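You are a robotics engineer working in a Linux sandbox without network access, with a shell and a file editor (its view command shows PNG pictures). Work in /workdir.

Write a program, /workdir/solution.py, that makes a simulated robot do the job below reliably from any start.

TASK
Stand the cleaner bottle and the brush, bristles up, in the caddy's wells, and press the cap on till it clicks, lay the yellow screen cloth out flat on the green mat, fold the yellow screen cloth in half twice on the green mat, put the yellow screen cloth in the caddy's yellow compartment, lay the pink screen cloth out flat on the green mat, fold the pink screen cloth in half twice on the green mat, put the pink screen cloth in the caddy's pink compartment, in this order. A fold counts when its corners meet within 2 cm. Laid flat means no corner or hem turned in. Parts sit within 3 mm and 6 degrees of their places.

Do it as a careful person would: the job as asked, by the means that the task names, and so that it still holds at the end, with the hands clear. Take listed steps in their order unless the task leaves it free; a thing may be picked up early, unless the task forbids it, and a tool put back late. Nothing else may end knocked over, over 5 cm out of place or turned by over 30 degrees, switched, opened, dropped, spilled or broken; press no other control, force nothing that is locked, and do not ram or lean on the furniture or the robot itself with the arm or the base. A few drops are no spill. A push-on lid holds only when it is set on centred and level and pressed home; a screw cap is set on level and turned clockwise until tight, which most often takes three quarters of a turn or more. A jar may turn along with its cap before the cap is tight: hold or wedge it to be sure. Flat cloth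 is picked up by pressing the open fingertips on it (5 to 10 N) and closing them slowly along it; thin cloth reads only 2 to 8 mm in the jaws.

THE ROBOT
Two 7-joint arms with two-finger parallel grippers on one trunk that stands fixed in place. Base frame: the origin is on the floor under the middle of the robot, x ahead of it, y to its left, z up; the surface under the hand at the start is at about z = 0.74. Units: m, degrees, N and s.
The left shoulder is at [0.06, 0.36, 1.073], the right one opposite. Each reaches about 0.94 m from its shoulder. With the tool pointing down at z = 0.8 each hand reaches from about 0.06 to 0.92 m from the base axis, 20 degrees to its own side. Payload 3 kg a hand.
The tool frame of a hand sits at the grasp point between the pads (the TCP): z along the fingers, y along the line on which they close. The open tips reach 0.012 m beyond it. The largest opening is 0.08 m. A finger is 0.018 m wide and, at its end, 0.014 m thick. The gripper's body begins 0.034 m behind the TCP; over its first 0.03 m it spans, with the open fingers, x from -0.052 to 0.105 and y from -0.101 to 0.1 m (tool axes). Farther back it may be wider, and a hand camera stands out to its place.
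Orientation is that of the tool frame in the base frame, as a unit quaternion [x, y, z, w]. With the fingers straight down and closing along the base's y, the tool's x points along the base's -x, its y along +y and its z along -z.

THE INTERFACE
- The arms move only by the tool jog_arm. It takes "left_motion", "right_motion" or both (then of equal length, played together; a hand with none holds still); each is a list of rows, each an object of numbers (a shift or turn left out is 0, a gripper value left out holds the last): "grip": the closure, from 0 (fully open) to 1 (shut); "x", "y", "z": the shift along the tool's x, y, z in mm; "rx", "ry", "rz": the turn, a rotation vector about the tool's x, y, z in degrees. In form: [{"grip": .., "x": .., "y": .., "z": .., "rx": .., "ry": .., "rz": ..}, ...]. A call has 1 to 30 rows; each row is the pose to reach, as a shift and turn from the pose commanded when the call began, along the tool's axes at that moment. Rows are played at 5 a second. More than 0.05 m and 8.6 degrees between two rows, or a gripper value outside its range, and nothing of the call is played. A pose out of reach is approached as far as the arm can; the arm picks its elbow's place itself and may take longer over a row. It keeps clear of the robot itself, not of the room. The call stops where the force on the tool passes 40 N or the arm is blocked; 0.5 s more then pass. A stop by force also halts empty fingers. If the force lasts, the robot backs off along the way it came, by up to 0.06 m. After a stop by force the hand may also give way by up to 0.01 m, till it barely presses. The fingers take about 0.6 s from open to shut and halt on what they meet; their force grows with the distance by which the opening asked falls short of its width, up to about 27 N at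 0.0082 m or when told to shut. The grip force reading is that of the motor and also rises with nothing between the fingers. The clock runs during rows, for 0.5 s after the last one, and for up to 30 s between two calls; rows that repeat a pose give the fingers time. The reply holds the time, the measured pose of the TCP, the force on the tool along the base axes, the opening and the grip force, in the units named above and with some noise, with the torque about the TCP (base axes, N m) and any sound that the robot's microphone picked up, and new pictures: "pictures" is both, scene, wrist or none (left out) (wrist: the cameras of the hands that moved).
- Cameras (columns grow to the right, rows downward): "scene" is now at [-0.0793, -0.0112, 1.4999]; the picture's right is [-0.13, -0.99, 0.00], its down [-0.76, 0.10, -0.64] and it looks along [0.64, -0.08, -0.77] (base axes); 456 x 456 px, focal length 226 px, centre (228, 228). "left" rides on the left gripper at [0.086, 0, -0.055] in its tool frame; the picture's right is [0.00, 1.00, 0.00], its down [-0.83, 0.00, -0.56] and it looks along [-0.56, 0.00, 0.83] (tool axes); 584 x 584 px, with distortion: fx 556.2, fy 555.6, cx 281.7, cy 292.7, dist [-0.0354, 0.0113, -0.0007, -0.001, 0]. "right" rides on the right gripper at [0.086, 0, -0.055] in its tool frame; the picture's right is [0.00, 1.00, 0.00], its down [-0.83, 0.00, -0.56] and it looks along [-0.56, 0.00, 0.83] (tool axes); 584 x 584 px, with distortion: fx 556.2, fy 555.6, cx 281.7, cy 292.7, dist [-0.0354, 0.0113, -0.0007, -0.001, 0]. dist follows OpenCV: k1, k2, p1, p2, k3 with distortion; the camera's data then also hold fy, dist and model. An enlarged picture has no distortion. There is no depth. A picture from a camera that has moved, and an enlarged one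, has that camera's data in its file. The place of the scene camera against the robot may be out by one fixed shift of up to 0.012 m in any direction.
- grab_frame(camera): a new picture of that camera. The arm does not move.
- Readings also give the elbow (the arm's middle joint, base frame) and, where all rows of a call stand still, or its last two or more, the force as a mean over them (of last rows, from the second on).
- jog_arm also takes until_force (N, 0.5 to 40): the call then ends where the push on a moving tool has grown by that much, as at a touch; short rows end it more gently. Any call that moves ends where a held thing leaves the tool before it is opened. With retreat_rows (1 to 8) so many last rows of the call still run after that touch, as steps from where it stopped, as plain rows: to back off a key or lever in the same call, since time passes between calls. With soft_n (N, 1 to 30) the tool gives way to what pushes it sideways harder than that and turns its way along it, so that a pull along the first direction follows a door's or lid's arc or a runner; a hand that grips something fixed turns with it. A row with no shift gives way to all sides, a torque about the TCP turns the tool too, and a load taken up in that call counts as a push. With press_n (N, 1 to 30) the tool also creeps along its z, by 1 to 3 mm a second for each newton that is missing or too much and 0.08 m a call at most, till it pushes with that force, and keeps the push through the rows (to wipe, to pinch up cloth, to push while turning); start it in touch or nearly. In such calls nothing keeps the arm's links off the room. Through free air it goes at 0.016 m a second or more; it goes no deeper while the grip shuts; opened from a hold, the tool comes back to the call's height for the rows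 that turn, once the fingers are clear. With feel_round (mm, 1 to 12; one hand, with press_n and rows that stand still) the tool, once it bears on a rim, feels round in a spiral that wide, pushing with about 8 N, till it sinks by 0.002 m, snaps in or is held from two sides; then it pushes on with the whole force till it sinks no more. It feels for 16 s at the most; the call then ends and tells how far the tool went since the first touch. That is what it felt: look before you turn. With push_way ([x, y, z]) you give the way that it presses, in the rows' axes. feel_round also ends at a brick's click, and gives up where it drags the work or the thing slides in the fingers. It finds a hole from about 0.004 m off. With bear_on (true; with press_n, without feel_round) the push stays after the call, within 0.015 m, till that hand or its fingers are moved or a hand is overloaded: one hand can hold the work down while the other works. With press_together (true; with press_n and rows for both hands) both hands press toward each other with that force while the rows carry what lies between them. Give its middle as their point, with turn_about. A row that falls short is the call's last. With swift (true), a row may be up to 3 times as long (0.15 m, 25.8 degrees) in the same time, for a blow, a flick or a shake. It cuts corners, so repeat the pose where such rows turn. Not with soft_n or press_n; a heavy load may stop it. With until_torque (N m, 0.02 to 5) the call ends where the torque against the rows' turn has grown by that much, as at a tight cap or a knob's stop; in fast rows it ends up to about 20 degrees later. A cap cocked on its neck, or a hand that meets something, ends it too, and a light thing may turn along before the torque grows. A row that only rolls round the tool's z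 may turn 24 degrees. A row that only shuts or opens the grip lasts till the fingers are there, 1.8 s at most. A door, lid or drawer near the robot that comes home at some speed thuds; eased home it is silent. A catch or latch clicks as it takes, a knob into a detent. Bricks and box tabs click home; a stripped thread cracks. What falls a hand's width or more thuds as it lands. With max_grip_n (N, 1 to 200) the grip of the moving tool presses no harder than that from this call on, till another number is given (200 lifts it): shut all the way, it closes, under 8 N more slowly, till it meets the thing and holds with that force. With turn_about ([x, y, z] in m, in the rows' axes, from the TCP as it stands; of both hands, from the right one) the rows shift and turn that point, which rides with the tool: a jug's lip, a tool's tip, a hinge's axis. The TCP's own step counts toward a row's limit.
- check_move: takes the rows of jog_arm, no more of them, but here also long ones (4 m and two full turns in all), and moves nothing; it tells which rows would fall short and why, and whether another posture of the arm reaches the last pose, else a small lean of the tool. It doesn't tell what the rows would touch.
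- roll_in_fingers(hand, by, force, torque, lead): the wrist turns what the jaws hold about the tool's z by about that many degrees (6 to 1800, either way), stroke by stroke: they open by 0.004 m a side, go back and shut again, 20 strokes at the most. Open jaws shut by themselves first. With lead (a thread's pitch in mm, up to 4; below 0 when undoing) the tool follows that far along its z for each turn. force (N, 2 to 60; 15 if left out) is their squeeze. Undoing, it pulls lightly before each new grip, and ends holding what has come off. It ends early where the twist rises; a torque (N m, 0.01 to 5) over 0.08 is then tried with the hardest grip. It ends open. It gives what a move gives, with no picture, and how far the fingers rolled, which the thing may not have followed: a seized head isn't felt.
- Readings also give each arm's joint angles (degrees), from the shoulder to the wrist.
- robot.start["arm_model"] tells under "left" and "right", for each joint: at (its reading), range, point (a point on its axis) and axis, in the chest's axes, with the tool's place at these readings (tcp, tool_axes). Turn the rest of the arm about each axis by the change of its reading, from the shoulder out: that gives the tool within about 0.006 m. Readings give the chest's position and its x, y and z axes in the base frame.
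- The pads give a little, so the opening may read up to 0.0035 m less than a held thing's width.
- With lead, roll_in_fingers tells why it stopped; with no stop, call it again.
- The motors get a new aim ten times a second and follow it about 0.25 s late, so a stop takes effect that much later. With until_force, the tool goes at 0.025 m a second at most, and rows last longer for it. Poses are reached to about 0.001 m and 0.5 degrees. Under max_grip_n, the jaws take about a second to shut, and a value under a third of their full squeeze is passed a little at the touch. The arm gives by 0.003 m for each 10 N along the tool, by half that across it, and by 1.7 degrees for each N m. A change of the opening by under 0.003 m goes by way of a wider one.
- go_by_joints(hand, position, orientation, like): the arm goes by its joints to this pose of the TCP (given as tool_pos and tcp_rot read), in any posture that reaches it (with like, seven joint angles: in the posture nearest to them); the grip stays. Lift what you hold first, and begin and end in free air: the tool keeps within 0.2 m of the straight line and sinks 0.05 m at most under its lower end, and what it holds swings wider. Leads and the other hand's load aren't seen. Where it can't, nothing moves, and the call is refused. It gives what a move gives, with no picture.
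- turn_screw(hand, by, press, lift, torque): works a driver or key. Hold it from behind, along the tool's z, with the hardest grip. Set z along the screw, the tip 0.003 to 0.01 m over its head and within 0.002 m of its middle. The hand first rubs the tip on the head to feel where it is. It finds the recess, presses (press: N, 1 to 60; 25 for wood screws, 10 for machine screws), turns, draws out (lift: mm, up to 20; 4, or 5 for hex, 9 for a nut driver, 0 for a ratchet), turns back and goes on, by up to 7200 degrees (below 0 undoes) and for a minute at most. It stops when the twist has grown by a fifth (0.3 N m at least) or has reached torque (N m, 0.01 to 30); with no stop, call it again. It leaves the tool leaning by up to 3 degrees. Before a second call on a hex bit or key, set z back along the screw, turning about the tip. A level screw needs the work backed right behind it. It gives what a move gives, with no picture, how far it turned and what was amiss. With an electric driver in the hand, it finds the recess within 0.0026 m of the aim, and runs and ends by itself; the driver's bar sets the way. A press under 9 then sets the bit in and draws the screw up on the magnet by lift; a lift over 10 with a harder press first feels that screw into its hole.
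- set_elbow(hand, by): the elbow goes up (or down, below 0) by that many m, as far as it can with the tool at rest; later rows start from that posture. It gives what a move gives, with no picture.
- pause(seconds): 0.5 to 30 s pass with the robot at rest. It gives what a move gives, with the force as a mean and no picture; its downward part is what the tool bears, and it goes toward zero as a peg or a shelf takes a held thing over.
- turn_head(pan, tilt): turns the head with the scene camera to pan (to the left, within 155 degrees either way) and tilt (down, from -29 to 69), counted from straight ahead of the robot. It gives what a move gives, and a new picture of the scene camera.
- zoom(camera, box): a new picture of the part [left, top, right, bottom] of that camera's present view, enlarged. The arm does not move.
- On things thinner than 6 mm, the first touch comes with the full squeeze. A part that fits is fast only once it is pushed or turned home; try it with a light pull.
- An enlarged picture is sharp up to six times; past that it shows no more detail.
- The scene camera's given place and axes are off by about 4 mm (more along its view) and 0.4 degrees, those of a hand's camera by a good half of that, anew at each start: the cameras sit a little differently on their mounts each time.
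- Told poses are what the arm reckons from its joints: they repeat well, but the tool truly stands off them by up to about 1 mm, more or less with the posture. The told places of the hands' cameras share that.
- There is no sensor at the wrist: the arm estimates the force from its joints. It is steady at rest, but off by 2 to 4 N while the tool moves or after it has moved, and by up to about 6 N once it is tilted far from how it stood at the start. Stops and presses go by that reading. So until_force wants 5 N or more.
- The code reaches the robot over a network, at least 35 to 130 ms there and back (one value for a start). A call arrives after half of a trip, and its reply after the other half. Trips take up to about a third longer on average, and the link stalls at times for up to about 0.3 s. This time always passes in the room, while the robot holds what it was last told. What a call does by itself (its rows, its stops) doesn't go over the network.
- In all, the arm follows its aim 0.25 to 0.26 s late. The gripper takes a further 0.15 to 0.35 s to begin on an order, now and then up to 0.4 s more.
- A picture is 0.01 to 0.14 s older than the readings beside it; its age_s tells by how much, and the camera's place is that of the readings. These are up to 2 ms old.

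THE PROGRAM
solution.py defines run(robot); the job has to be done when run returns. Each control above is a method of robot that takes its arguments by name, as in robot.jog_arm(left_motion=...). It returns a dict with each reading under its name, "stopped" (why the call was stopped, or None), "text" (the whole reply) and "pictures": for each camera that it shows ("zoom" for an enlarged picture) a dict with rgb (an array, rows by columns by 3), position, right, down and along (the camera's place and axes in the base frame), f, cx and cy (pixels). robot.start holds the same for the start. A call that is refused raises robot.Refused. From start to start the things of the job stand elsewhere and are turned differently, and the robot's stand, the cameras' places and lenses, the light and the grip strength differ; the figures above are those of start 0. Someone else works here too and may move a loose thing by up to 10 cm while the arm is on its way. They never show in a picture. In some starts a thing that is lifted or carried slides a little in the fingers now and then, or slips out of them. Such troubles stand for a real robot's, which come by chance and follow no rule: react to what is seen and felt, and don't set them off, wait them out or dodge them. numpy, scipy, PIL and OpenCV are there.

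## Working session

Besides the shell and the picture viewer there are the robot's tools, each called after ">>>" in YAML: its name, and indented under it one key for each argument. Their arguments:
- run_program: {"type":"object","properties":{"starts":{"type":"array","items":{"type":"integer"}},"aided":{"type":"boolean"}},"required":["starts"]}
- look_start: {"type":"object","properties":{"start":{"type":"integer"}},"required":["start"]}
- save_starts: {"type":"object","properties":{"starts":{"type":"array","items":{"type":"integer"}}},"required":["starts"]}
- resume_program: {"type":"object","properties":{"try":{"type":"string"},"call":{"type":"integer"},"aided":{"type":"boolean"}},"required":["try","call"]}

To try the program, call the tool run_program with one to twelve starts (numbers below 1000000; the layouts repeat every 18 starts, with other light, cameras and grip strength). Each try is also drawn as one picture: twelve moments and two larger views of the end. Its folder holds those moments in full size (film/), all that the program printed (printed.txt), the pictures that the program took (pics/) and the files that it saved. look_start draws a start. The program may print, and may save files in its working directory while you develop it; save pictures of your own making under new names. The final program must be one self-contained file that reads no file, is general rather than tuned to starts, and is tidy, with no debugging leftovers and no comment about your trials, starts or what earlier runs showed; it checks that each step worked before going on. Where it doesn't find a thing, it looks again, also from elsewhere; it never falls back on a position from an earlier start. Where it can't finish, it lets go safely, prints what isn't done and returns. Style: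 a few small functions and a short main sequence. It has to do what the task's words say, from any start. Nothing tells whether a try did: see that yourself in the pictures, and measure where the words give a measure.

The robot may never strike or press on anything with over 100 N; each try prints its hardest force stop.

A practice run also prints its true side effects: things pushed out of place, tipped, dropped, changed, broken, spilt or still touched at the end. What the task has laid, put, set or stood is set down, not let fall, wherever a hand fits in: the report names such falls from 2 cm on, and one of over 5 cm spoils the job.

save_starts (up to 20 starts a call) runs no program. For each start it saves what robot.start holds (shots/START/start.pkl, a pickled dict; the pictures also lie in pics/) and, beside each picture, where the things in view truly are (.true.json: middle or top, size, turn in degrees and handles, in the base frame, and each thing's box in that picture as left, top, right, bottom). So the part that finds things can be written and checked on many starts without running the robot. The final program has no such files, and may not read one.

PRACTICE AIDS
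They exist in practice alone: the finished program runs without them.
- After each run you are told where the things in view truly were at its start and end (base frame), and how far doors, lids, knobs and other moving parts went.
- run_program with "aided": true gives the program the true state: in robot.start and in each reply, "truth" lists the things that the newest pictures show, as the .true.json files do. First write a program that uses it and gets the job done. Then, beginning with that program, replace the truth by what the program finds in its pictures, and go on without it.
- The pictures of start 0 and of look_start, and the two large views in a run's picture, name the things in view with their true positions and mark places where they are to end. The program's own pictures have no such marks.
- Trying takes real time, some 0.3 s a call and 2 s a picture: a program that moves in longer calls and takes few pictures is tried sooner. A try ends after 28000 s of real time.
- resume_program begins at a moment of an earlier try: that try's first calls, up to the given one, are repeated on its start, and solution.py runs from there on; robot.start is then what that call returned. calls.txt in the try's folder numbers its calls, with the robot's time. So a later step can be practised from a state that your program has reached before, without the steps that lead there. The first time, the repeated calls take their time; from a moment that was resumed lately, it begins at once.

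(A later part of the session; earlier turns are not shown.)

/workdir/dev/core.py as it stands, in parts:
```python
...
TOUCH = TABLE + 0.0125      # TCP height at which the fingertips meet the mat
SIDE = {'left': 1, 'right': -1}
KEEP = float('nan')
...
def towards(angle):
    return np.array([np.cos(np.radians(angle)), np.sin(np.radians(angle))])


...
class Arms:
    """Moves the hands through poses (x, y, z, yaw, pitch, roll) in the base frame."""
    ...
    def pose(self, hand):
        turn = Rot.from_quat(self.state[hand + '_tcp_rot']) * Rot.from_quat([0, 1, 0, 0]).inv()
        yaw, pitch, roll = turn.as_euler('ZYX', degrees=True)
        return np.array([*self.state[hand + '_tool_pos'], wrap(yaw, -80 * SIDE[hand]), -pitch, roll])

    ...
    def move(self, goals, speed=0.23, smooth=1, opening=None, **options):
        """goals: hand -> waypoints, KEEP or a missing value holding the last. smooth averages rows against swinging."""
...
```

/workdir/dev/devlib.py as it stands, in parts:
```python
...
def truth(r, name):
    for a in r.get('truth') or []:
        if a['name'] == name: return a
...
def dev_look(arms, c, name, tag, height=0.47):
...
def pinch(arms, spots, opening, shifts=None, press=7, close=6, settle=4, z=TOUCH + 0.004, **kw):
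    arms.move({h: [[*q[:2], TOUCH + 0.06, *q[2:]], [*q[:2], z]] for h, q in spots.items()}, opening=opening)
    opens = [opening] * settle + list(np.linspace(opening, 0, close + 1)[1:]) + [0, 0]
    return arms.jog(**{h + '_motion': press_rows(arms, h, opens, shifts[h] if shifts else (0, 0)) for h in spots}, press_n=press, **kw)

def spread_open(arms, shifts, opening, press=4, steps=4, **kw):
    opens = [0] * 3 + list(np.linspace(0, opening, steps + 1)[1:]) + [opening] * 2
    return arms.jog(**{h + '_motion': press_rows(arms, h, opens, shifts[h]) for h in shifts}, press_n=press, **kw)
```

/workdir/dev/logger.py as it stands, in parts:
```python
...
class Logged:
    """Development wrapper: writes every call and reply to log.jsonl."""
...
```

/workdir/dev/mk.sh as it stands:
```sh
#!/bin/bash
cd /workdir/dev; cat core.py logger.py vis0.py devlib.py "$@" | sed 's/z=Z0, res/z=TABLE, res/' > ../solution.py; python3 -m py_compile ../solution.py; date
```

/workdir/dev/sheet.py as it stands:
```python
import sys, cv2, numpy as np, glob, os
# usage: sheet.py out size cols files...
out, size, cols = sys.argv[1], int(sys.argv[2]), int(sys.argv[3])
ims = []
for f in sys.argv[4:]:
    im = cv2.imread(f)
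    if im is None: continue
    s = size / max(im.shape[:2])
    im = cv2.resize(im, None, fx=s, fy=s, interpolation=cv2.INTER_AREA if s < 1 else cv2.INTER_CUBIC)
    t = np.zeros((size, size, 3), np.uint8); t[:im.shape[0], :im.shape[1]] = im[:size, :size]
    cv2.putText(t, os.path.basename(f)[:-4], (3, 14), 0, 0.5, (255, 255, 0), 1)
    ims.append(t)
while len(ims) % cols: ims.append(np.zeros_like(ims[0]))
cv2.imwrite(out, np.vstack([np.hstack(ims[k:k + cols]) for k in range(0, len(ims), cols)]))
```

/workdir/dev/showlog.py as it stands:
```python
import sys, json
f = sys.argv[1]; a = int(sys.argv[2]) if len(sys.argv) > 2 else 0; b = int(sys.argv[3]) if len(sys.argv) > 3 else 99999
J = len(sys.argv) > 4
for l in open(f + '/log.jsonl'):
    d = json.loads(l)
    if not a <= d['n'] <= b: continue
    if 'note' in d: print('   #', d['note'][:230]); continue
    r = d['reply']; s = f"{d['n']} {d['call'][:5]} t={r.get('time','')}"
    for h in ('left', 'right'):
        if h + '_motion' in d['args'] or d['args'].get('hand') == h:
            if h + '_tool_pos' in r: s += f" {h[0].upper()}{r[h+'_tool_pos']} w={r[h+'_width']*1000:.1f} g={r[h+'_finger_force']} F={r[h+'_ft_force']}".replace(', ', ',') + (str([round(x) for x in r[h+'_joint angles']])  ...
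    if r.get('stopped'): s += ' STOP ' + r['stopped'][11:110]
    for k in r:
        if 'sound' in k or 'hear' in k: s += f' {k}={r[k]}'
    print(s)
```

View /workdir/view/a.png

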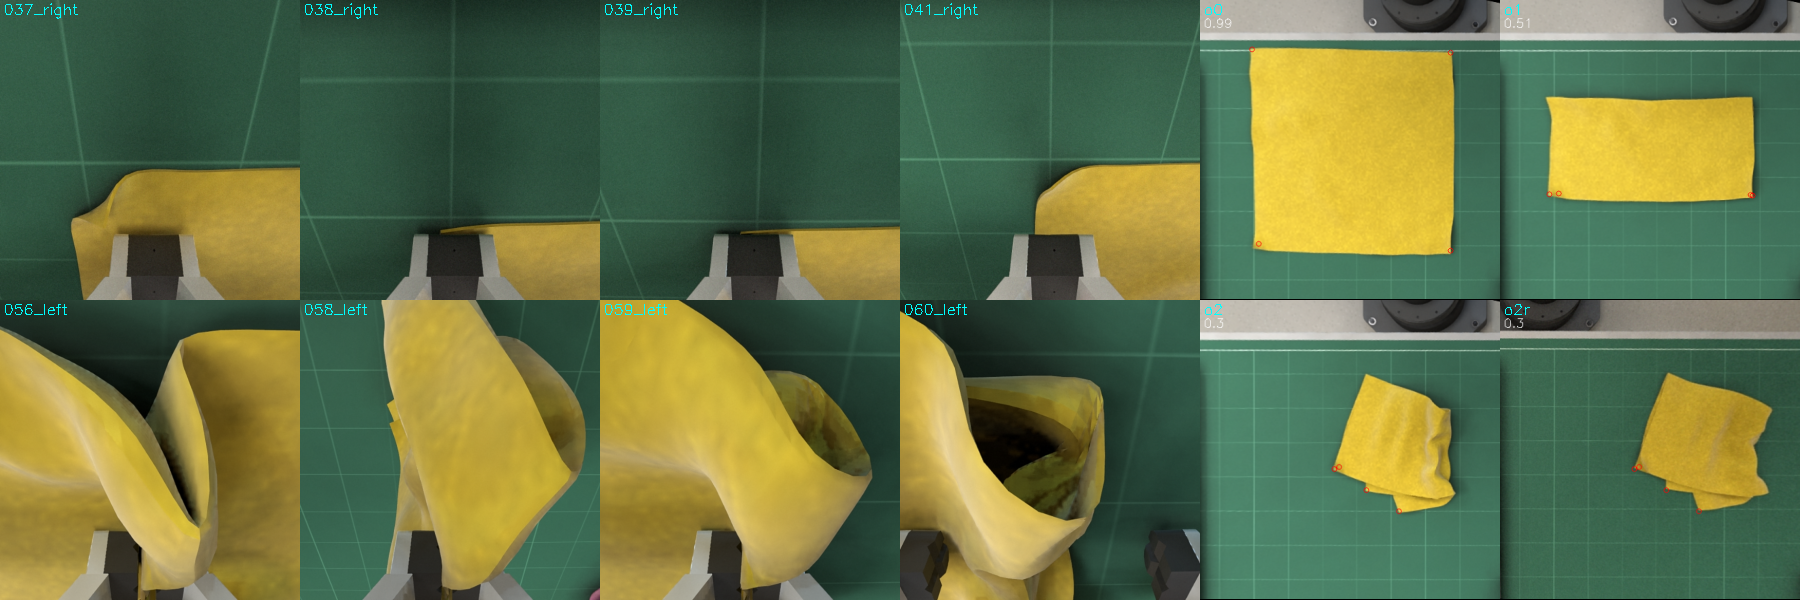

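```bash
cd /workdir; cut -c1-100 runs/013_start6/calls.txt | sed -n 32,36p
cat > dev/e8.py <<'EOF'
def run(robot):
    robot = Logged(robot)
    arms = Arms(robot)
    mx, my = 0.657, -0.125
    Y = my + 0.19
    yc = 0.0665
    xn, xf = 0.492, 0.636
    arms.move({'left': [(0.7, 0.15, 1.0, -180, 10)], 'right': [(0.42, -0.05, 1.0, 0, 10)]}, pictures='scene')
    spots = {'left': [xf - 0.016, yc, -180, 10], 'right': [xn + 0.018, yc, 0, 10]}
    r = pinch(arms, spots, 0.06, pictures='both', press=8, close=8, z=TOUCH + 0.007)
    print(r['left_width'], r['right_width'])
    arms.move({h: [(KEEP, KEEP, 0.90)] for h in SIDE}, speed=0.12, smooth=3, opening=0, max_grip_n=20, pictures='wrist')
    y1 = yc + 0.13
    arms.move({h: [(KEEP, y1 - 0.22, 0.90), (KEEP, y1 - 0.17, 0.86), (KEEP, y1 - 0.03, 0.775), (KEEP, y1, TOUCH + 0.008)] for h in SIDE}, speed=0.1, smooth=4, pictures='wrist')
    arms.move({h: [arms.pose(h)] for h in SIDE}, opening=0.07, pictures='wrist')
    arms.move({h: [(KEEP, KEEP, 0.85), (KEEP, y1 + 0.15 * SIDE[h] - 0.1, 1.0)] for h in SIDE})
    K, o = dev_look(arms, (mx - 0.09, Y), 'yellow', 'o2')
    print(K.tolist(), o)
EOF
dev/mk.sh e8.py
```

```text
32 99.2 s jog_arm
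33 100.3 s jog_arm
34 102.5 s jog_arm
35 104.5 s jog_arm
36 108.0 s jog_arm
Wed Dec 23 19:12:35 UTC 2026
```

>>> resume_program:
  try: "runs/013_start6"
  call: 34
  aided: true

```text
start 6: the program ran to its end; ended at 123 s after 8 calls; force stops 0; side effects: none; picture: runs/014_start6/film.png
truly, at the start (base frame, m): cleaning caddy middle [0.636, -0.284, 0.758], turned -89.0 degrees; screen cleaner bottle middle [0.586, -0.285, 0.803], turned -89.0 degrees; dusting brush middle [0.685, -0.223, 0.791], turned -89.0 degrees; bottle cap middle [0.49, -0.222, 0.76], turned 91.0 degrees; yellow screen cloth middle [0.538, 0.308, 0.758], its own corners [[0.478, 0.239, 0.741], [0.527, 0.314, 0.741], [0.584, 0.408, 0.741], [0.621, 0.335, 0.753]], 21% lying open; green mat top [0.657, -0.125, 0.74], turned -90.0 degrees; caddy's yellow compartment top [0.538, -0.259, 0.744], turned -89.0 degrees; pink screen cloth middle [0.819, 0.345, 0.759], its own corners [[0.737, 0.296, 0.775], [0.736, 0.402, 0.741], [0.779, 0.456, 0.768], [0.885, 0.268, 0.752]], 30% lying open; caddy's pink compartment top [0.732, -0.255, 0.744], turned -89.0 degrees; orange t-shirt middle [0.621, -0.596, 0.793], its own corners (two of the hem, then the upper outer ends) [[0.741, -0.576, 0.795], [0.737, -0.641, 0.79], [0.65, -0.667, 0.791], [0.655, -0.525, 0.793]], the middle of its top edge [0.746, -0.597, 0.789], 28% lying open; folded orange t-shirt middle [0.63, -0.603, 0.771], turned -89.0 degrees; folded orange t-shirt middle [0.639, -0.598, 0.75], turned -91.0 degrees
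truly, at the end (base frame, m): cleaning caddy middle [0.636, -0.284, 0.758], turned -89.0 degrees; screen cleaner bottle middle [0.586, -0.285, 0.803], turned -89.0 degrees; dusting brush middle [0.685, -0.223, 0.791], turned -89.0 degrees; bottle cap middle [0.49, -0.222, 0.76], turned 91.0 degrees; yellow screen cloth middle [0.569, 0.07, 0.743], its own corners [[0.633, -0.083, 0.741], [0.634, 0.213, 0.741], [0.635, 0.216, 0.747], [0.632, -0.068, 0.753]], 51% lying open; green mat top [0.657, -0.125, 0.74], turned -90.0 degrees; caddy's yellow compartment top [0.538, -0.259, 0.744], turned -89.0 degrees; pink screen cloth middle [0.819, 0.345, 0.759], its own corners [[0.737, 0.296, 0.775], [0.736, 0.402, 0.741], [0.779, 0.456, 0.768], [0.885, 0.268, 0.752]], 30% lying open; caddy's pink compartment top [0.732, -0.255, 0.744], turned -89.0 degrees
0.0 0.0
[[0.633, -0.083, 0.741], [0.634, 0.213, 0.741], [0.635, 0.216, 0.747], [0.632, -0.068, 0.753]] 0.51
```

```bash
cd /workdir; R=runs/014_start6; python3 dev/showlog.py $R 0 99 J| cut -c1-250; python3 dev/sheet.py view/a.png 300 6 $(ls $R/pics/*right.png | tail -5 | head -4) $(ls $R/pics/*scene.png | tail -2)  $(ls $R/pics/*left.png | tail -5| head -4)  $R/o2.png $R/o2r.png
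```

```text
1 jog_a t=105.8 L[0.7004,0.1503,0.9986] w=80.0 g=0.0 F=[-0.5,0.6,0.5][150, -64, -100, 78, -55, 94, -134] R[0.4198,-0.0499,1.0003] w=80.0 g=0.0 F=[1.1,1.2,-0.6][11, -12, 32, 144, 0, 38, 42]
2 jog_a t=107.6 L[0.6264,0.0728,0.8212] w=60.0 g=0.1 F=[0.9,-0.3,1.8][152, -73, -109, 95, -65, 76, -121] R[0.5033,0.0594,0.818] w=59.8 g=0.1 F=[0.6,0.1,-1.8][20, 34, 23, 116, -40, 30, 73]
3 jog_a t=111.0 L[0.6245,0.0726,0.8098] w=0.0 g=6.6 F=[-0.5,-0.5,0.5][152, -74, -110, 95, -66, 75, -121] R[0.5075,0.0597,0.7949] w=0.0 g=16.4 F=[0.4,1.2,-1.5][22, 37, 21, 115, -42, 28, 74]
4 jog_a t=113.7 L[0.6241,0.0733,0.8995] w=0.0 g=6.8 F=[-0.6,0.6,0.2][149, -74, -98, 95, -66, 86, -119] R[0.5081,0.0585,0.9007] w=0.0 g=17.4 F=[1.3,1.1,-1.5][45, 21, -1, 119, -11, 33, 53]
5 jog_a t=116.8 L[0.6255,0.0116,0.8736] w=0.0 g=6.9 F=[0.5,1.4,0.1][158, -94, -85, 86, -85, 99, -115] R[0.508,0.0112,0.8729] w=0.0 g=17.8 F=[0.2,1.1,0.1][42, 20, -2, 126, -12, 27, 50] STOP row 10 (left hand): the arm was blocked (arm near the other a
6 jog_a t=118.2 L[0.6239,0.0088,0.8742] w=70.1 g=0.0 F=[-0.6,1.3,0.7][158, -94, -85, 86, -85, 98, -115] R[0.508,0.0097,0.8735] w=70.1 g=0.0 F=[0.4,1.0,0.4][42, 20, -2, 126, -12, 27, 51]
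7 jog_a t=120.2 L[0.6231,0.246,1.0] w=70.1 g=0.1 F=[0.7,0.9,-0.6][126, -78, -81, 104, -68, 102, -128] R[0.5078,-0.0536,1.0] w=70.1 g=0.1 F=[1.0,0.2,-1.5][38, 1, -3, 131, -8, 40, 42]
8 jog_a t=123.3 L[0.5668,0.2162,1.144] w=80.0 g=0.0 F=[-0.2,0.1,1.5][120, -54, -71, 108, -56, 101, -35] R[0.5679,-0.0867,1.1443] w=80.0 g=0.0 F=[-0.3,0.9,-1.7][34, 5, -3, 100, -6, 78, -58]
   # o2 [[0.633, -0.083, 0.741], [0.634, 0.213, 0.741], [0.635, 0.216, 0.747], [0.632, -0.068, 0.753]] 0.51
```

View /workdir/view/a.png

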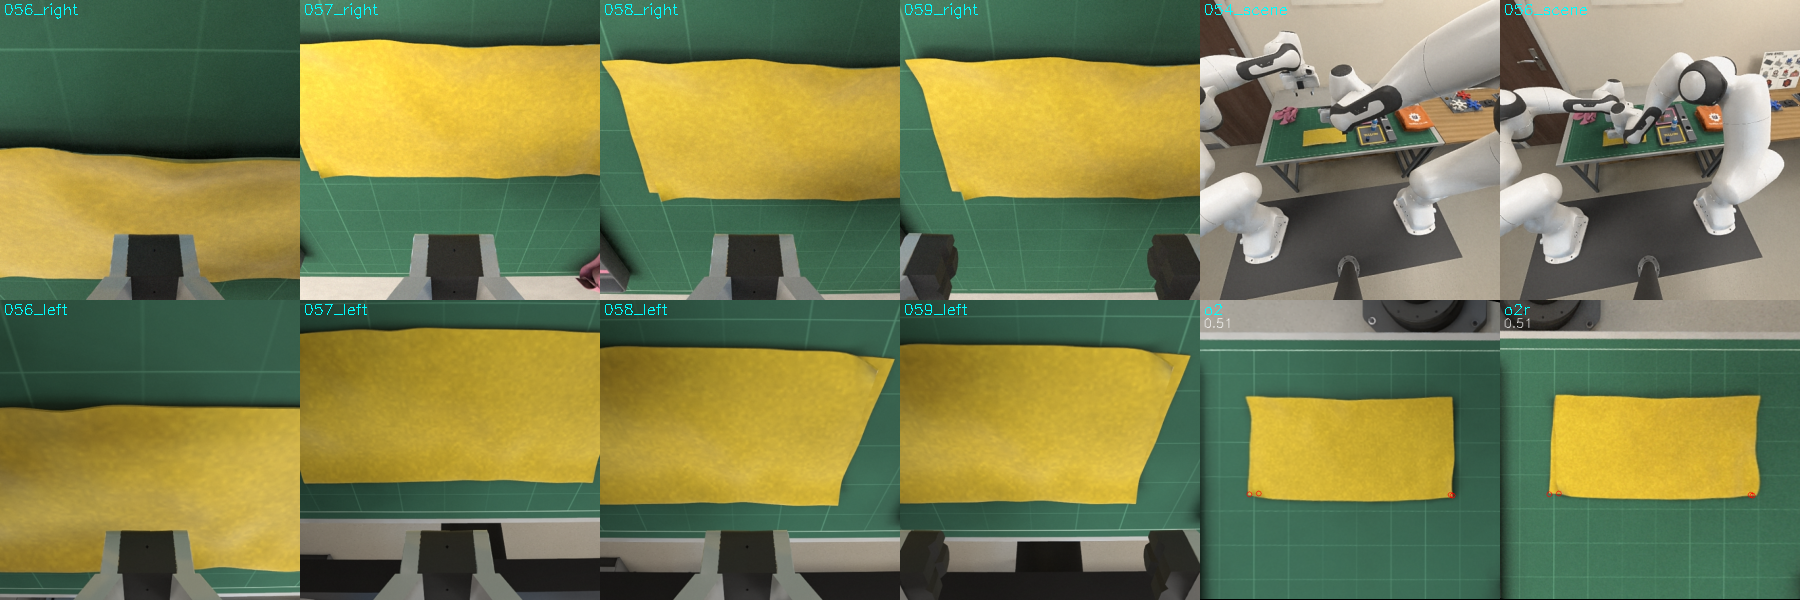

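```bash
cd /workdir; cat > dev/e8.py <<'EOF'
def run(robot):
    robot = Logged(robot)
    arms = Arms(robot)
    yc = 0.0665
    xn, xf = 0.492, 0.636
    arms.move({'left': [(0.6, 0.15, 1.0, -170, 0)], 'right': [(0.42, -0.4, 1.1, 40, 0)]})
    for x, y, yaw, op, pr in [(xf - 0.014, yc, -180, 0.06, 7), (xf - 0.014, yc, -180, 0.06, 13), (xn + 0.02, yc, 0, 0.06, 7)]:
        r = pinch(arms, {'left': [x, y, yaw, 0]}, op, pictures='wrist', press=pr, close=8, z=TOUCH + 0.007)
        w = r['left_width']
        r = arms.move({'left': [(KEEP, KEEP, 0.775)]}, speed=0.05, opening=0, max_grip_n=20, pictures='wrist')
        print(w, r['left_width'], r['left_finger_force'])
        arms.move({'left': [(KEEP, KEEP, TOUCH + 0.005)]}, speed=0.05)
        spread_open(arms, {'left': (0, 0)}, op, pictures='wrist', max_grip_n=200)
        arms.move({'left': [(KEEP, KEEP, 0.84)]}, pictures='wrist')
EOF
dev/mk.sh e8.py
```

```text
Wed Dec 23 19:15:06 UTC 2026
```

>>> resume_program:
  try: "runs/013_start6"
  call: 34
  aided: true

```text
start 6: the program ran to its end; ended at 142 s after 19 calls; force stops 0; side effects: none; picture: runs/015_start6/film.png
truly, at the start (base frame, m): cleaning caddy middle [0.636, -0.284, 0.758], turned -89.0 degrees; screen cleaner bottle middle [0.586, -0.285, 0.803], turned -89.0 degrees; dusting brush middle [0.685, -0.223, 0.791], turned -89.0 degrees; bottle cap middle [0.49, -0.222, 0.76], turned 91.0 degrees; yellow screen cloth middle [0.538, 0.308, 0.758], its own corners [[0.478, 0.239, 0.741], [0.527, 0.314, 0.741], [0.584, 0.408, 0.741], [0.621, 0.335, 0.753]], 21% lying open; green mat top [0.657, -0.125, 0.74], turned -90.0 degrees; caddy's yellow compartment top [0.538, -0.259, 0.744], turned -89.0 degrees; pink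 screen cloth middle [0.819, 0.345, 0.759], its own corners [[0.737, 0.296, 0.775], [0.736, 0.402, 0.741], [0.779, 0.456, 0.768], [0.885, 0.268, 0.752]], 30% lying open; caddy's pink compartment top [0.732, -0.255, 0.744], turned -89.0 degrees; orange t-shirt middle [0.621, -0.596, 0.793], its own corners (two of the hem, then the upper outer ends) [[0.741, -0.576, 0.795], [0.737, -0.641, 0.79], [0.65, -0.667, 0.791], [0.655, -0.525, 0.793]], the middle of its top edge [0.746, -0.597, 0.789], 28% lying open; folded orange t-shirt middle [0.63, -0.603, 0.771], turned -89.0 degrees; folded orange t-shirt middle [0.639, -0.598, 0.75], turned -91.0 degrees
truly, at the end (base frame, m): cleaning caddy middle [0.636, -0.284, 0.758], turned -89.0 degrees; screen cleaner bottle middle [0.586, -0.285, 0.803], turned -89.0 degrees; dusting brush middle [0.685, -0.223, 0.791], turned -89.0 degrees; bottle cap middle [0.49, -0.222, 0.76], turned 91.0 degrees; yellow screen cloth middle [0.585, 0.072, 0.747], its own corners [[0.687, -0.012, 0.741], [0.642, 0.176, 0.742], [0.644, 0.177, 0.744], [0.672, 0.0, 0.758]], 39% lying open; green mat top [0.657, -0.125, 0.74], turned -90.0 degrees; caddy's yellow compartment top [0.538, -0.259, 0.744], turned -89.0 degrees; pink screen cloth middle [0.819, 0.345, 0.759], its own corners [[0.737, 0.296, 0.775], [0.736, 0.402, 0.741], [0.779, 0.456, 0.768], [0.885, 0.268, 0.752]], 30% lying open; caddy's pink compartment top [0.732, -0.255, 0.744], turned -89.0 degrees; orange t-shirt middle [0.621, -0.596, 0.793], its own corners (two of the hem, then the upper outer ends) [[0.741, -0.576, 0.795], [0.737, -0.641, 0.79], [0.65, -0.667, 0.791], [0.655, -0.525, 0.793]], the middle of its top edge [0.746, -0.597, 0.789], 28% lying open; folded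 orange t-shirt middle [0.63, -0.603, 0.771], turned -89.0 degrees
0.0107 0.005 18.8
0.0077 0.0053 20.7
0.0049 0.0041 24.9
```

```bash
cd /workdir; R=runs/015_start6; python3 dev/showlog.py $R 0 99 | cut -c1-150; python3 dev/sheet.py view/a.png 400 4 $(ls $R/pics/*left.png | tail -12)
```

```text
1 jog_a t=105.3 L[0.6001,0.1504,0.9994] w=80.0 g=0.0 F=[0.5,2.5,1.5] R[0.4196,-0.3992,1.0999] w=80.0 g=0.0 F=[0.2,1.5,-1.8]
2 jog_a t=107.1 L[0.6224,0.0661,0.7604] w=60.0 g=0.1 F=[0.1,0.1,1.4]
3 jog_a t=110.4 L[0.6233,0.066,0.7571] w=10.7 g=15.6 F=[-1.2,0.8,9.3]
4 jog_a t=111.9 L[0.6225,0.0669,0.7717] w=5.0 g=18.8 F=[-0.6,-0.3,0.9]
5 jog_a t=112.9 L[0.6221,0.0661,0.7613] w=5.0 g=18.6 F=[-1.9,0.4,9.6]
6 jog_a t=115.2 L[0.6223,0.0672,0.7588] w=60.2 g=0.1 F=[-0.5,1.2,0.8]
7 jog_a t=116.4 L[0.6228,0.0663,0.8396] w=60.2 g=0.1 F=[-0.4,-0.2,1.1]
8 jog_a t=117.3 L[0.6222,0.0676,0.7595] w=60.2 g=0.0 F=[-0.3,2.0,2.4]
9 jog_a t=120.7 L[0.6236,0.0667,0.7545] w=7.7 g=7.2 F=[1.7,2.8,11.9]
10 jog_a t=121.9 L[0.6217,0.0671,0.7682] w=5.3 g=20.7 F=[-0.4,-0.6,1.2]
11 jog_a t=122.8 L[0.6217,0.067,0.7579] w=5.3 g=20.1 F=[-0.1,0.1,1.8]
12 jog_a t=125.2 L[0.6216,0.0669,0.7555] w=60.2 g=0.1 F=[0.4,0.7,1.9]
13 jog_a t=126.3 L[0.6218,0.0673,0.8393] w=60.2 g=0.0 F=[-0.2,0.8,2.2]
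14 jog_a t=132.7 L[0.5118,0.0663,0.7595] w=60.2 g=0.2 F=[-1.4,1.3,1.0]
15 jog_a t=136.5 L[0.5118,0.0657,0.7542] w=4.9 g=10.5 F=[-1.8,-0.1,7.1]
16 jog_a t=137.7 L[0.5113,0.0668,0.7723] w=4.1 g=24.9 F=[-0.5,0.4,1.5]
17 jog_a t=138.7 L[0.5116,0.0661,0.7576] w=4.1 g=25.1 F=[-0.6,0.8,1.8]
18 jog_a t=141.1 L[0.5117,0.067,0.7553] w=60.0 g=0.1 F=[0.4,0.7,1.9]
19 jog_a t=142.0 L[0.5111,0.0669,0.8398] w=60.0 g=0.0 F=[1.6,0.2,0.4]
```

View /workdir/view/a.png

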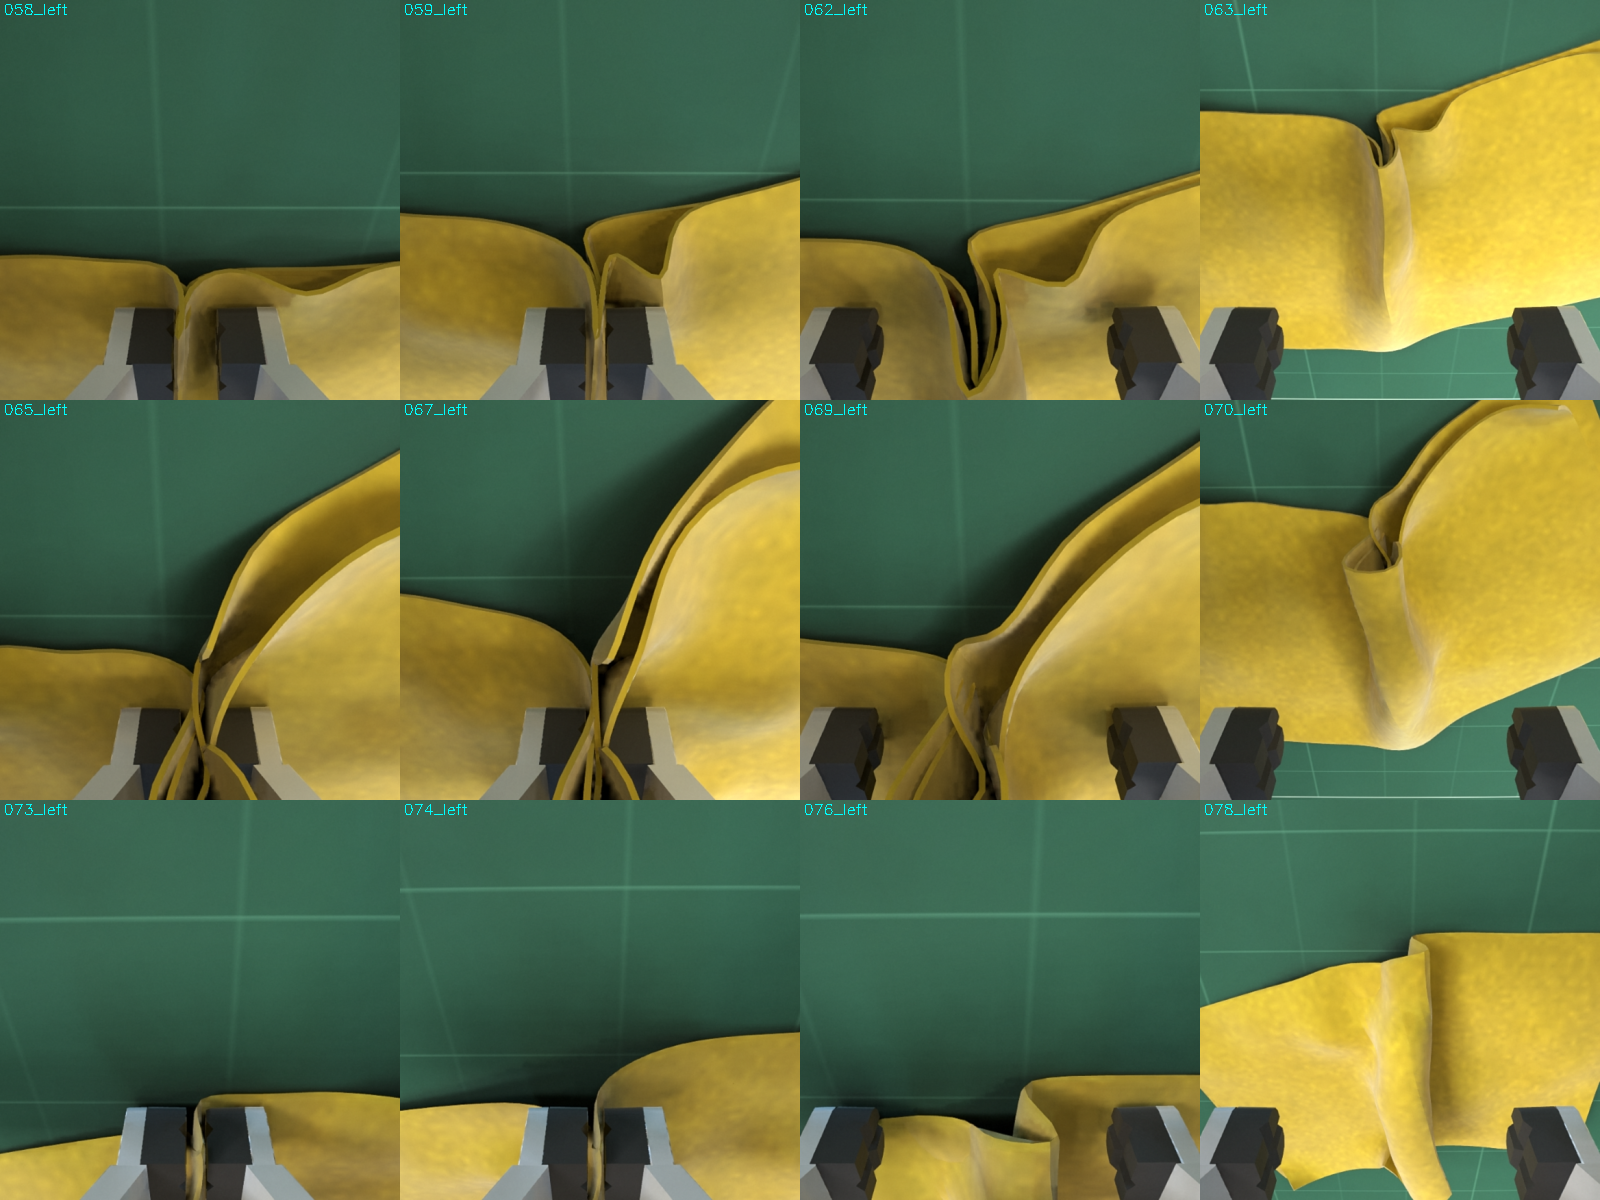

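```bash
cd /workdir; python3 - <<'EOF'
import json, glob
for i in range(18):
    t = json.load(open(glob.glob(f'shots/{i}/pics/*scene*.true.json')[0]))
    t = t if isinstance(t, list) else t.get('things', t)
    g = lambda n: [a for a in t if a['name']==n][0]
    m = g('green mat')['top']; c = g('cleaning caddy'); p = g('pink screen cloth')
    print(i, m[:2], 'caddy', c['centre'][:2], c['yaw'], 'pink', [round(p['centre'][0]-m[0],2), round(p['centre'][1]-m[1],2)])
EOF
cat > dev/e9.py <<'EOF'
def run(robot):
    robot = Logged(robot)
    arms = Arms(robot)
    mx, my = truth(robot.start, 'green mat')['top'][:2]
    c = np.array([mx - 0.08, my + 0.2])
    out = []
    def pair(th, sep, pitch, z):
        u = towards(-90 + th)
        return {'left': [(*(c - u * sep / 2), z, -90 + th, pitch)], 'right': [(*(c + u * sep / 2), z, 90 + th, pitch)]}
    arms.move(pair(0, 0.3, 0, 1.0), opening=0.06)
    for sep, pitch, ths in ((0.26, 0, (0, 45, 60, 75, 0, -45, -60, -75, 0)), (0.118, 10, (0, 20, 35, 50, 0, -20, -35, -50, 0))):
        for th in ths:
            g = pair(th, sep, pitch, 0.83)
            r = arms.move(g)
            e = max(np.linalg.norm(arms.pose(h)[:3] - g[h][0][:3]) for h in SIDE)
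            f = max(np.linalg.norm(r[h + '_ft_force']) for h in SIDE)
            out.append(f"{th}:{e*1000:.0f}" + ('S' if r['stopped'] else '') + (f'F{f:.0f}' if f > 6 else ''))
    print(c.round(2), ' '.join(out))
EOF
dev/mk.sh e9.py
```

```text
0 [0.657, -0.225] caddy [0.689, -0.432] -89.0 pink [0.17, 0.46]
1 [0.557, -0.075] caddy [0.597, -0.235] -82.0 pink [0.16, 0.43]
2 [0.657, -0.175] caddy [0.675, -0.334] -80.0 pink [0.17, 0.38]
3 [0.607, -0.075] caddy [0.591, -0.241] -90.0 pink [0.12, 0.43]
4 [0.607, -0.125] caddy [0.638, -0.298] -96.0 pink [0.12, 0.43]
5 [0.707, -0.075] caddy [0.726, -0.244] -95.0 pink [0.12, 0.43]
6 [0.657, -0.125] caddy [0.636, -0.284] -89.0 pink [0.16, 0.47]
7 [0.507, -0.075] caddy [0.521, -0.233] -89.0 pink [0.19, 0.46]
8 [0.657, -0.175] caddy [0.7, -0.334] -85.0 pink [0.12, 0.43]
9 [0.607, -0.125] caddy [0.605, -0.295] -93.0 pink [0.12, 0.43]
10 [0.607, -0.025] caddy [0.677, -0.184] -82.0 pink [0.16, 0.45]
11 [0.607, -0.125] caddy [0.591, -0.297] -91.0 pink [0.17, 0.44]
12 [0.657, -0.025] caddy [0.635, -0.235] -90.0 pink [0.12, 0.43]
13 [0.707, -0.075] caddy [0.727, -0.235] -80.0 pink [0.12, 0.43]
14 [0.557, -0.075] caddy [0.576, -0.256] -88.0 pink [0.2, 0.43]
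15 [0.657, -0.075] caddy [0.693, -0.237] -76.0 pink [0.16, 0.47]
16 [0.607, -0.025] caddy [0.58, -0.187] -83.0 pink [0.16, 0.44]
17 [0.557, -0.175] caddy [0.58, -0.352] -83.0 pink [0.17, 0.41]
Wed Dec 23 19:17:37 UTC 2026
```

>>> run_program:
  starts: [0,5,7,12,17]
  aided: true

```text
start 0: the program ran to its end; ended at 31 s after 19 calls; force stops 0; side effects: none; picture: runs/016_start0/film.png
truly, at the start (base frame, m): cleaning caddy middle [0.689, -0.432, 0.758], turned -89.0 degrees; screen cleaner bottle middle [0.639, -0.433, 0.803], turned -89.0 degrees; dusting brush middle [0.738, -0.372, 0.791], turned -89.0 degrees; bottle cap middle [0.543, -0.369, 0.76], turned 91.0 degrees; yellow screen cloth middle [0.539, 0.208, 0.758], its own corners [[0.478, 0.139, 0.741], [0.527, 0.214, 0.741], [0.584, 0.308, 0.741], [0.621, 0.235, 0.753]], 21% lying open; green mat top [0.657, -0.225, 0.74], turned -90.0 degrees; caddy's yellow compartment top [0.591, -0.407, 0.744], turned -89.0 degrees; pink screen cloth middle [0.832, 0.233, 0.762], its own corners [[0.754, 0.172, 0.772], [0.758, 0.3, 0.741], [0.788, 0.345, 0.754], [0.906, 0.177, 0.754]], 26% lying open; caddy's pink compartment top [0.785, -0.404, 0.744], turned -89.0 degrees; orange t-shirt middle [0.621, -0.696, 0.793], its own corners (two of the hem, then the upper outer ends) [[0.741, -0.676, 0.795], [0.738, -0.741, 0.79], [0.65, -0.767, 0.791], [0.655, -0.625, 0.793]], the middle of its top edge [0.746, -0.697, 0.789], 28% lying open; folded orange t-shirt middle [0.63, -0.703, 0.771], turned -89.0 degrees; folded orange t-shirt middle [0.639, -0.698, 0.75], turned -91.0 degrees
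truly, at the end (base frame, m): cleaning caddy middle [0.689, -0.432, 0.758], turned -89.0 degrees; screen cleaner bottle middle [0.639, -0.433, 0.803], turned -89.0 degrees; dusting brush middle [0.738, -0.372, 0.791], turned -89.0 degrees; bottle cap middle [0.543, -0.369, 0.76], turned 91.0 degrees; yellow screen cloth middle [0.539, 0.208, 0.758], its own corners [[0.478, 0.139, 0.741], [0.527, 0.214, 0.741], [0.584, 0.308, 0.741], [0.621, 0.235, 0.753]], 21% lying open; green mat top [0.657, -0.225, 0.74], turned -90.0 degrees; caddy's yellow compartment top [0.591, -0.407, 0.744], turned -89.0 degrees; pink screen cloth middle [0.832, 0.233, 0.762], its own corners [[0.754, 0.172, 0.772], [0.758, 0.3, 0.741], [0.788, 0.345, 0.754], [0.906, 0.177, 0.754]], 26% lying open
[ 0.58 -0.02] 0:1 45:1 60:1 75:1 0:1 -45:1 -60:1 -75:1 0:1 0:1 20:0 35:1 50:1 0:1 -20:1 -35:0 -50:1 0:1

start 5: the program ran to its end; ended at 31 s after 19 calls; force stops 0; side effects: none; picture: runs/016_start5/film.png
truly, at the start (base frame, m): cleaning caddy middle [0.726, -0.244, 0.758], turned -95.0 degrees; screen cleaner bottle middle [0.676, -0.24, 0.803], turned -95.0 degrees; dusting brush middle [0.781, -0.188, 0.791], turned -95.0 degrees; bottle cap middle [0.587, -0.168, 0.76], turned 85.0 degrees; yellow screen cloth middle [0.589, 0.358, 0.758], its own corners [[0.529, 0.288, 0.741], [0.577, 0.364, 0.741], [0.634, 0.458, 0.741], [0.671, 0.385, 0.753]], 21% lying open; green mat top [0.707, -0.075, 0.74], turned -90.0 degrees; caddy's yellow compartment top [0.631, -0.209, 0.744], turned -95.0 degrees; pink screen cloth middle [0.825, 0.354, 0.761], its own corners [[0.734, 0.305, 0.741], [0.77, 0.413, 0.742], [0.782, 0.453, 0.769], [0.899, 0.278, 0.767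]], 27% lying open; caddy's pink compartment top [0.825, -0.225, 0.744], turned -95.0 degrees; orange t-shirt middle [0.67, -0.547, 0.793], its own corners (two of the hem, then the upper outer ends) [[0.791, -0.526, 0.795], [0.787, -0.591, 0.79], [0.7, -0.618, 0.791], [0.705, -0.475, 0.793]], the middle of its top edge [0.796, -0.547, 0.789], 28% lying open
truly, at the end (base frame, m): cleaning caddy middle [0.726, -0.244, 0.758], turned -95.0 degrees; screen cleaner bottle middle [0.676, -0.24, 0.803], turned -95.0 degrees; dusting brush middle [0.781, -0.188, 0.791], turned -95.0 degrees; bottle cap middle [0.587, -0.168, 0.76], turned 85.0 degrees; yellow screen cloth middle [0.589, 0.358, 0.758], its own corners [[0.529, 0.288, 0.741], [0.577, 0.364, 0.741], [0.634, 0.458, 0.741], [0.671, 0.385, 0.753]], 21% lying open; green mat top [0.707, -0.075, 0.74], turned -90.0 degrees; caddy's yellow compartment top [0.631, -0.209, 0.744], turned -95.0 degrees; pink screen cloth middle [0.825, 0.354, 0.761], its own corners [[0.734, 0.305, 0.741], [0.77, 0.413, 0.742], [0.782, 0.453, 0.769], [0.899, 0.278, 0.767]], 27% lying open; caddy's pink compartment top [0.825, -0.225, 0.744], turned -95.0 degrees
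[0.63 0.12] 0:1 45:2 60:1 75:23 0:1 -45:0 -60:1 -75:1 0:1 0:1 20:1 35:1 50:1 0:1 -20:1 -35:1 -50:0 0:1

start 7: the program ran to its end; ended at 30 s after 19 calls; force stops 0; side effects: none; picture: runs/016_start7/film.png
truly, at the start (base frame, m): cleaning caddy middle [0.521, -0.233, 0.758], turned -89.0 degrees; screen cleaner bottle middle [0.471, -0.234, 0.803], turned -89.0 degrees; dusting brush middle [0.57, -0.172, 0.791], turned -89.0 degrees; bottle cap middle [0.375, -0.17, 0.76], turned 91.0 degrees; yellow screen cloth middle [0.388, 0.358, 0.758], its own corners [[0.328, 0.289, 0.741], [0.377, 0.364, 0.741], [0.434, 0.458, 0.741], [0.471, 0.385, 0.753]], 21% lying open; green mat top [0.507, -0.075, 0.74], turned -90.0 degrees; caddy's yellow compartment top [0.424, -0.207, 0.744], turned -89.0 degrees; pink screen cloth middle [0.702, 0.387, 0.757], its own corners [[0.633, 0.277, 0.742], [0.615, 0.44, 0.741], [0.643, 0.466, 0.742], [0.766, 0.389, 0.741]], 38% lying open; caddy's pink compartment top [0.618, -0.204, 0.744], turned -89.0 degrees
truly, at the end (base frame, m): cleaning caddy middle [0.521, -0.233, 0.758], turned -89.0 degrees; screen cleaner bottle middle [0.471, -0.234, 0.803], turned -89.0 degrees; dusting brush middle [0.57, -0.172, 0.791], turned -89.0 degrees; bottle cap middle [0.375, -0.17, 0.76], turned 91.0 degrees; yellow screen cloth middle [0.388, 0.358, 0.758], its own corners [[0.328, 0.289, 0.741], [0.377, 0.364, 0.741], [0.434, 0.458, 0.741], [0.471, 0.385, 0.753]], 21% lying open; green mat top [0.507, -0.075, 0.74], turned -90.0 degrees; caddy's yellow compartment top [0.424, -0.207, 0.744], turned -89.0 degrees; pink screen cloth middle [0.702, 0.387, 0.757], its own corners [[0.633, 0.277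, 0.742], [0.615, 0.44, 0.741], [0.643, 0.466, 0.742], [0.766, 0.389, 0.741]], 38% lying open; caddy's pink compartment top [0.618, -0.204, 0.744], turned -89.0 degrees
[0.43 0.12] 0:2 45:1 60:1 75:1 0:1 -45:1 -60:1 -75:1 0:1 0:1 20:1 35:1 50:2 0:1 -20:1 -35:1 -50:1 0:1

start 12: the program ran to its end; ended at 31 s after 19 calls; force stops 0; side effects: none; picture: runs/016_start12/film.png
truly, at the start (base frame, m): cleaning caddy middle [0.635, -0.235, 0.758], turned -90.0 degrees; screen cleaner bottle middle [0.585, -0.235, 0.803], turned -90.0 degrees; dusting brush middle [0.685, -0.175, 0.791], turned -90.0 degrees; bottle cap middle [0.49, -0.17, 0.76], turned 90.0 degrees; yellow screen cloth middle [0.539, 0.408, 0.758], its own corners [[0.479, 0.338, 0.741], [0.527, 0.414, 0.741], [0.584, 0.508, 0.741], [0.621, 0.435, 0.753]], 21% lying open; green mat top [0.657, -0.025, 0.74], turned -90.0 degrees; caddy's yellow compartment top [0.538, -0.208, 0.744], turned -90.0 degrees; pink screen cloth middle [0.775, 0.404, 0.761], its own corners [[0.684, 0.355, 0.741], [0.72, 0.463, 0.742], [0.732, 0.503, 0.769], [0.849, 0.328, 0.767]], 27% lying open; caddy's pink compartment top [0.732, -0.208, 0.744], turned -90.0 degrees
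truly, at the end (base frame, m): cleaning caddy middle [0.635, -0.235, 0.758], turned -90.0 degrees; screen cleaner bottle middle [0.585, -0.235, 0.803], turned -90.0 degrees; dusting brush middle [0.685, -0.175, 0.791], turned -90.0 degrees; bottle cap middle [0.49, -0.17, 0.76], turned 90.0 degrees; yellow screen cloth middle [0.539, 0.408, 0.758], its own corners [[0.479, 0.338, 0.741], [0.527, 0.414, 0.741], [0.584, 0.508, 0.741], [0.621, 0.435, 0.753]], 21% lying open; green mat top [0.657, -0.025, 0.74], turned -90.0 degrees; caddy's yellow compartment top [0.538, -0.208, 0.744], turned -90.0 degrees; pink screen cloth middle [0.775, 0.404, 0.761], its own corners [[0.684, 0.355, 0.741], [0.72, 0.463, 0.742], [0.732, 0.503, 0.769], [0.849, 0.328, 0.767]], 27% lying open; caddy's pink compartment top [0.732, -0.208, 0.744], turned -90.0 degrees
[0.58 0.18] 0:1 45:1 60:1 75:10 0:1 -45:1 -60:1 -75:1 0:1 0:1 20:1 35:1 50:2 0:1 -20:1 -35:1 -50:2 0:1

start 17: the program ran to its end; ended at 31 s after 19 calls; force stops 0; side effects: none; picture: runs/016_start17/film.png
truly, at the start (base frame, m): cleaning caddy middle [0.58, -0.352, 0.758], turned -83.0 degrees; screen cleaner bottle middle [0.53, -0.358, 0.803], turned -83.0 degrees; dusting brush middle [0.623, -0.287, 0.791], turned -83.0 degrees; bottle cap middle [0.429, -0.304, 0.76], turned 97.0 degrees; yellow screen cloth middle [0.438, 0.258, 0.758], its own corners [[0.378, 0.189, 0.741], [0.427, 0.264, 0.741], [0.484, 0.358, 0.741], [0.521, 0.285, 0.753]], 21% lying open; green mat top [0.557, -0.175, 0.74], turned -90.0 degrees; caddy's yellow compartment top [0.481, -0.336, 0.744], turned -83.0 degrees; pink screen cloth middle [0.723, 0.239, 0.758], its own corners [[0.637, 0.207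, 0.777], [0.686, 0.326, 0.741], [0.74, 0.366, 0.744], [0.777, 0.154, 0.741]], 32% lying open; caddy's pink compartment top [0.673, -0.314, 0.744], turned -83.0 degrees; orange t-shirt middle [0.521, -0.646, 0.793], its own corners (two of the hem, then the upper outer ends) [[0.641, -0.626, 0.795], [0.637, -0.691, 0.79], [0.55, -0.717, 0.791], [0.555, -0.575, 0.793]], the middle of its top edge [0.646, -0.647, 0.789], 28% lying open; folded orange t-shirt middle [0.53, -0.653, 0.771], turned -89.0 degrees
truly, at the end (base frame, m): cleaning caddy middle [0.58, -0.352, 0.758], turned -83.0 degrees; screen cleaner bottle middle [0.53, -0.358, 0.803], turned -83.0 degrees; dusting brush middle [0.623, -0.287, 0.791], turned -83.0 degrees; bottle cap middle [0.429, -0.304, 0.76], turned 97.0 degrees; yellow screen cloth middle [0.438, 0.258, 0.758], its own corners [[0.378, 0.189, 0.741], [0.427, 0.264, 0.741], [0.484, 0.358, 0.741], [0.521, 0.285, 0.753]], 21% lying open; green mat top [0.557, -0.175, 0.74], turned -90.0 degrees; caddy's yellow compartment top [0.481, -0.336, 0.744], turned -83.0 degrees; pink screen cloth middle [0.723, 0.239, 0.758], its own corners [[0.637, 0.207, 0.777], [0.686, 0.326, 0.741], [0.74, 0.366, 0.744], [0.777, 0.154, 0.741]], 32% lying open
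[0.48 0.03] 0:1 45:1 60:1 75:1 0:2 -45:2 -60:1 -75:1 0:1 0:1 20:1 35:1 50:1 0:0 -20:1 -35:0 -50:1 0:1
```

```bash
cd /workdir; python3 dev/showlog.py runs/016_start7 0 99 J | sed 's/ w=[^F]*F=\[[^]]*\]//g' | cut -c1-170
```

```text
1 jog_a t=3.1 L[0.4266,0.2751,1.0007][14, -25, -1, 156, -1, 49, -77] R[0.4268,-0.0254,1.0003][29, -4, 13, 134, 1, 50, -48]
2 jog_a t=4.4 L[0.4268,0.2548,0.8298][16, 4, 0, 159, 1, 16, -75] R[0.4265,-0.0036,0.8302][31, 19, 12, 135, -9, 26, -40]
3 jog_a t=6.2 L[0.335,0.2168,0.8299][22, -4, 6, 172, 0, 13, -17] R[0.5195,0.0326,0.8296][22, 32, 19, 115, -17, 36, -84]
4 jog_a t=7.2 L[0.3143,0.1901,0.8294][24, -5, 11, 173, 4, 12, 1] R[0.5395,0.0601,0.8301][22, 36, 20, 107, -19, 40, -97]
5 jog_a t=8.2 L[0.3016,0.1588,0.8297][25, -4, 16, 171, 3, 13, 23] R[0.5528,0.0904,0.8301][22, 42, 23, 99, -21, 44, -110]
6 jog_a t=10.7 L[0.4272,0.2549,0.8302][12, 4, 3, 160, 0, 16, -75] R[0.4269,-0.0042,0.8299][32, 19, 11, 135, -10, 26, -39]
7 jog_a t=12.5 L[0.519,0.2175,0.8293][8, 16, 9, 141, -7, 23, -112] R[0.3351,0.0325,0.8306][48, 15, 6, 141, -6, 24, 14]
8 jog_a t=13.8 L[0.54,0.1901,0.8296][6, 19, 12, 135, -9, 27, -124] R[0.3134,0.06,0.8295][53, 17, 5, 139, -4, 25, 32]
9 jog_a t=15.0 L[0.5526,0.1589,0.8305][6, 22, 15, 131, -12, 28, -134] R[0.3023,0.0917,0.8305][58, 19, 3, 135, -3, 27, 49]
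10 jog_a t=17.6 L[0.4264,0.255,0.8296][11, 4, 5, 159, -1, 16, -73] R[0.4269,-0.0045,0.8295][32, 19, 12, 135, -9, 26, -40]
11 jog_a t=18.5 L[0.4265,0.1836,0.8298][9, 7, 17, 156, 27, 15, -90] R[0.4274,0.0664,0.8305][30, 25, 18, 130, -2, 19, -42]
12 jog_a t=19.7 L[0.407,0.1803,0.8302][12, 6, 19, 160, 35, 8, -73] R[0.4469,0.0694,0.8295][22, 28, 24, 124, -5, 25, -63]
13 jog_a t=20.7 L[0.3932,0.174,0.8308][17, 5, 17, 162, 34, 4, -54] R[0.4611,0.0769,0.8307][18, 31, 27, 120, -8, 30, -76]
14 jog_a t=21.7 L[0.3816,0.1622,0.8287][30, 5, 5, 165, 18, 1, -23] R[0.4721,0.0864,0.829][16, 35, 30, 114, -11, 36, -89]
15 jog_a t=23.9 L[0.427,0.1842,0.831][6, 7, 20, 156, 27, 14, -90] R[0.4277,0.0651,0.8309][28, 25, 19, 130, -3, 19, -42]
16 jog_a t=25.1 L[0.4479,0.1809,0.8294][3, 10, 20, 151, 20, 20, -106] R[0.407,0.07,0.8295][39, 23, 11, 133, -3, 15, -19]
17 jog_a t=26.6 L[0.46,0.1733,0.8303][-6, 13, 28, 147, 9, 24, -111] R[0.392,0.0768,0.8298][49, 22, 3, 134, -4, 14, 1]
18 jog_a t=28.3 L[0.4727,0.1622,0.8302][-22, 19, 43, 142, -10, 29, -112] R[0.3824,0.087,0.8304][59, 22, -4, 133, -4, 15, 19]
19 jog_a t=30.2 L[0.4269,0.1844,0.8299][-21, 10, 44, 157, 11, 12, -79] R[0.427,0.0665,0.8301][30, 25, 18, 130, -2, 19, -43]
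```

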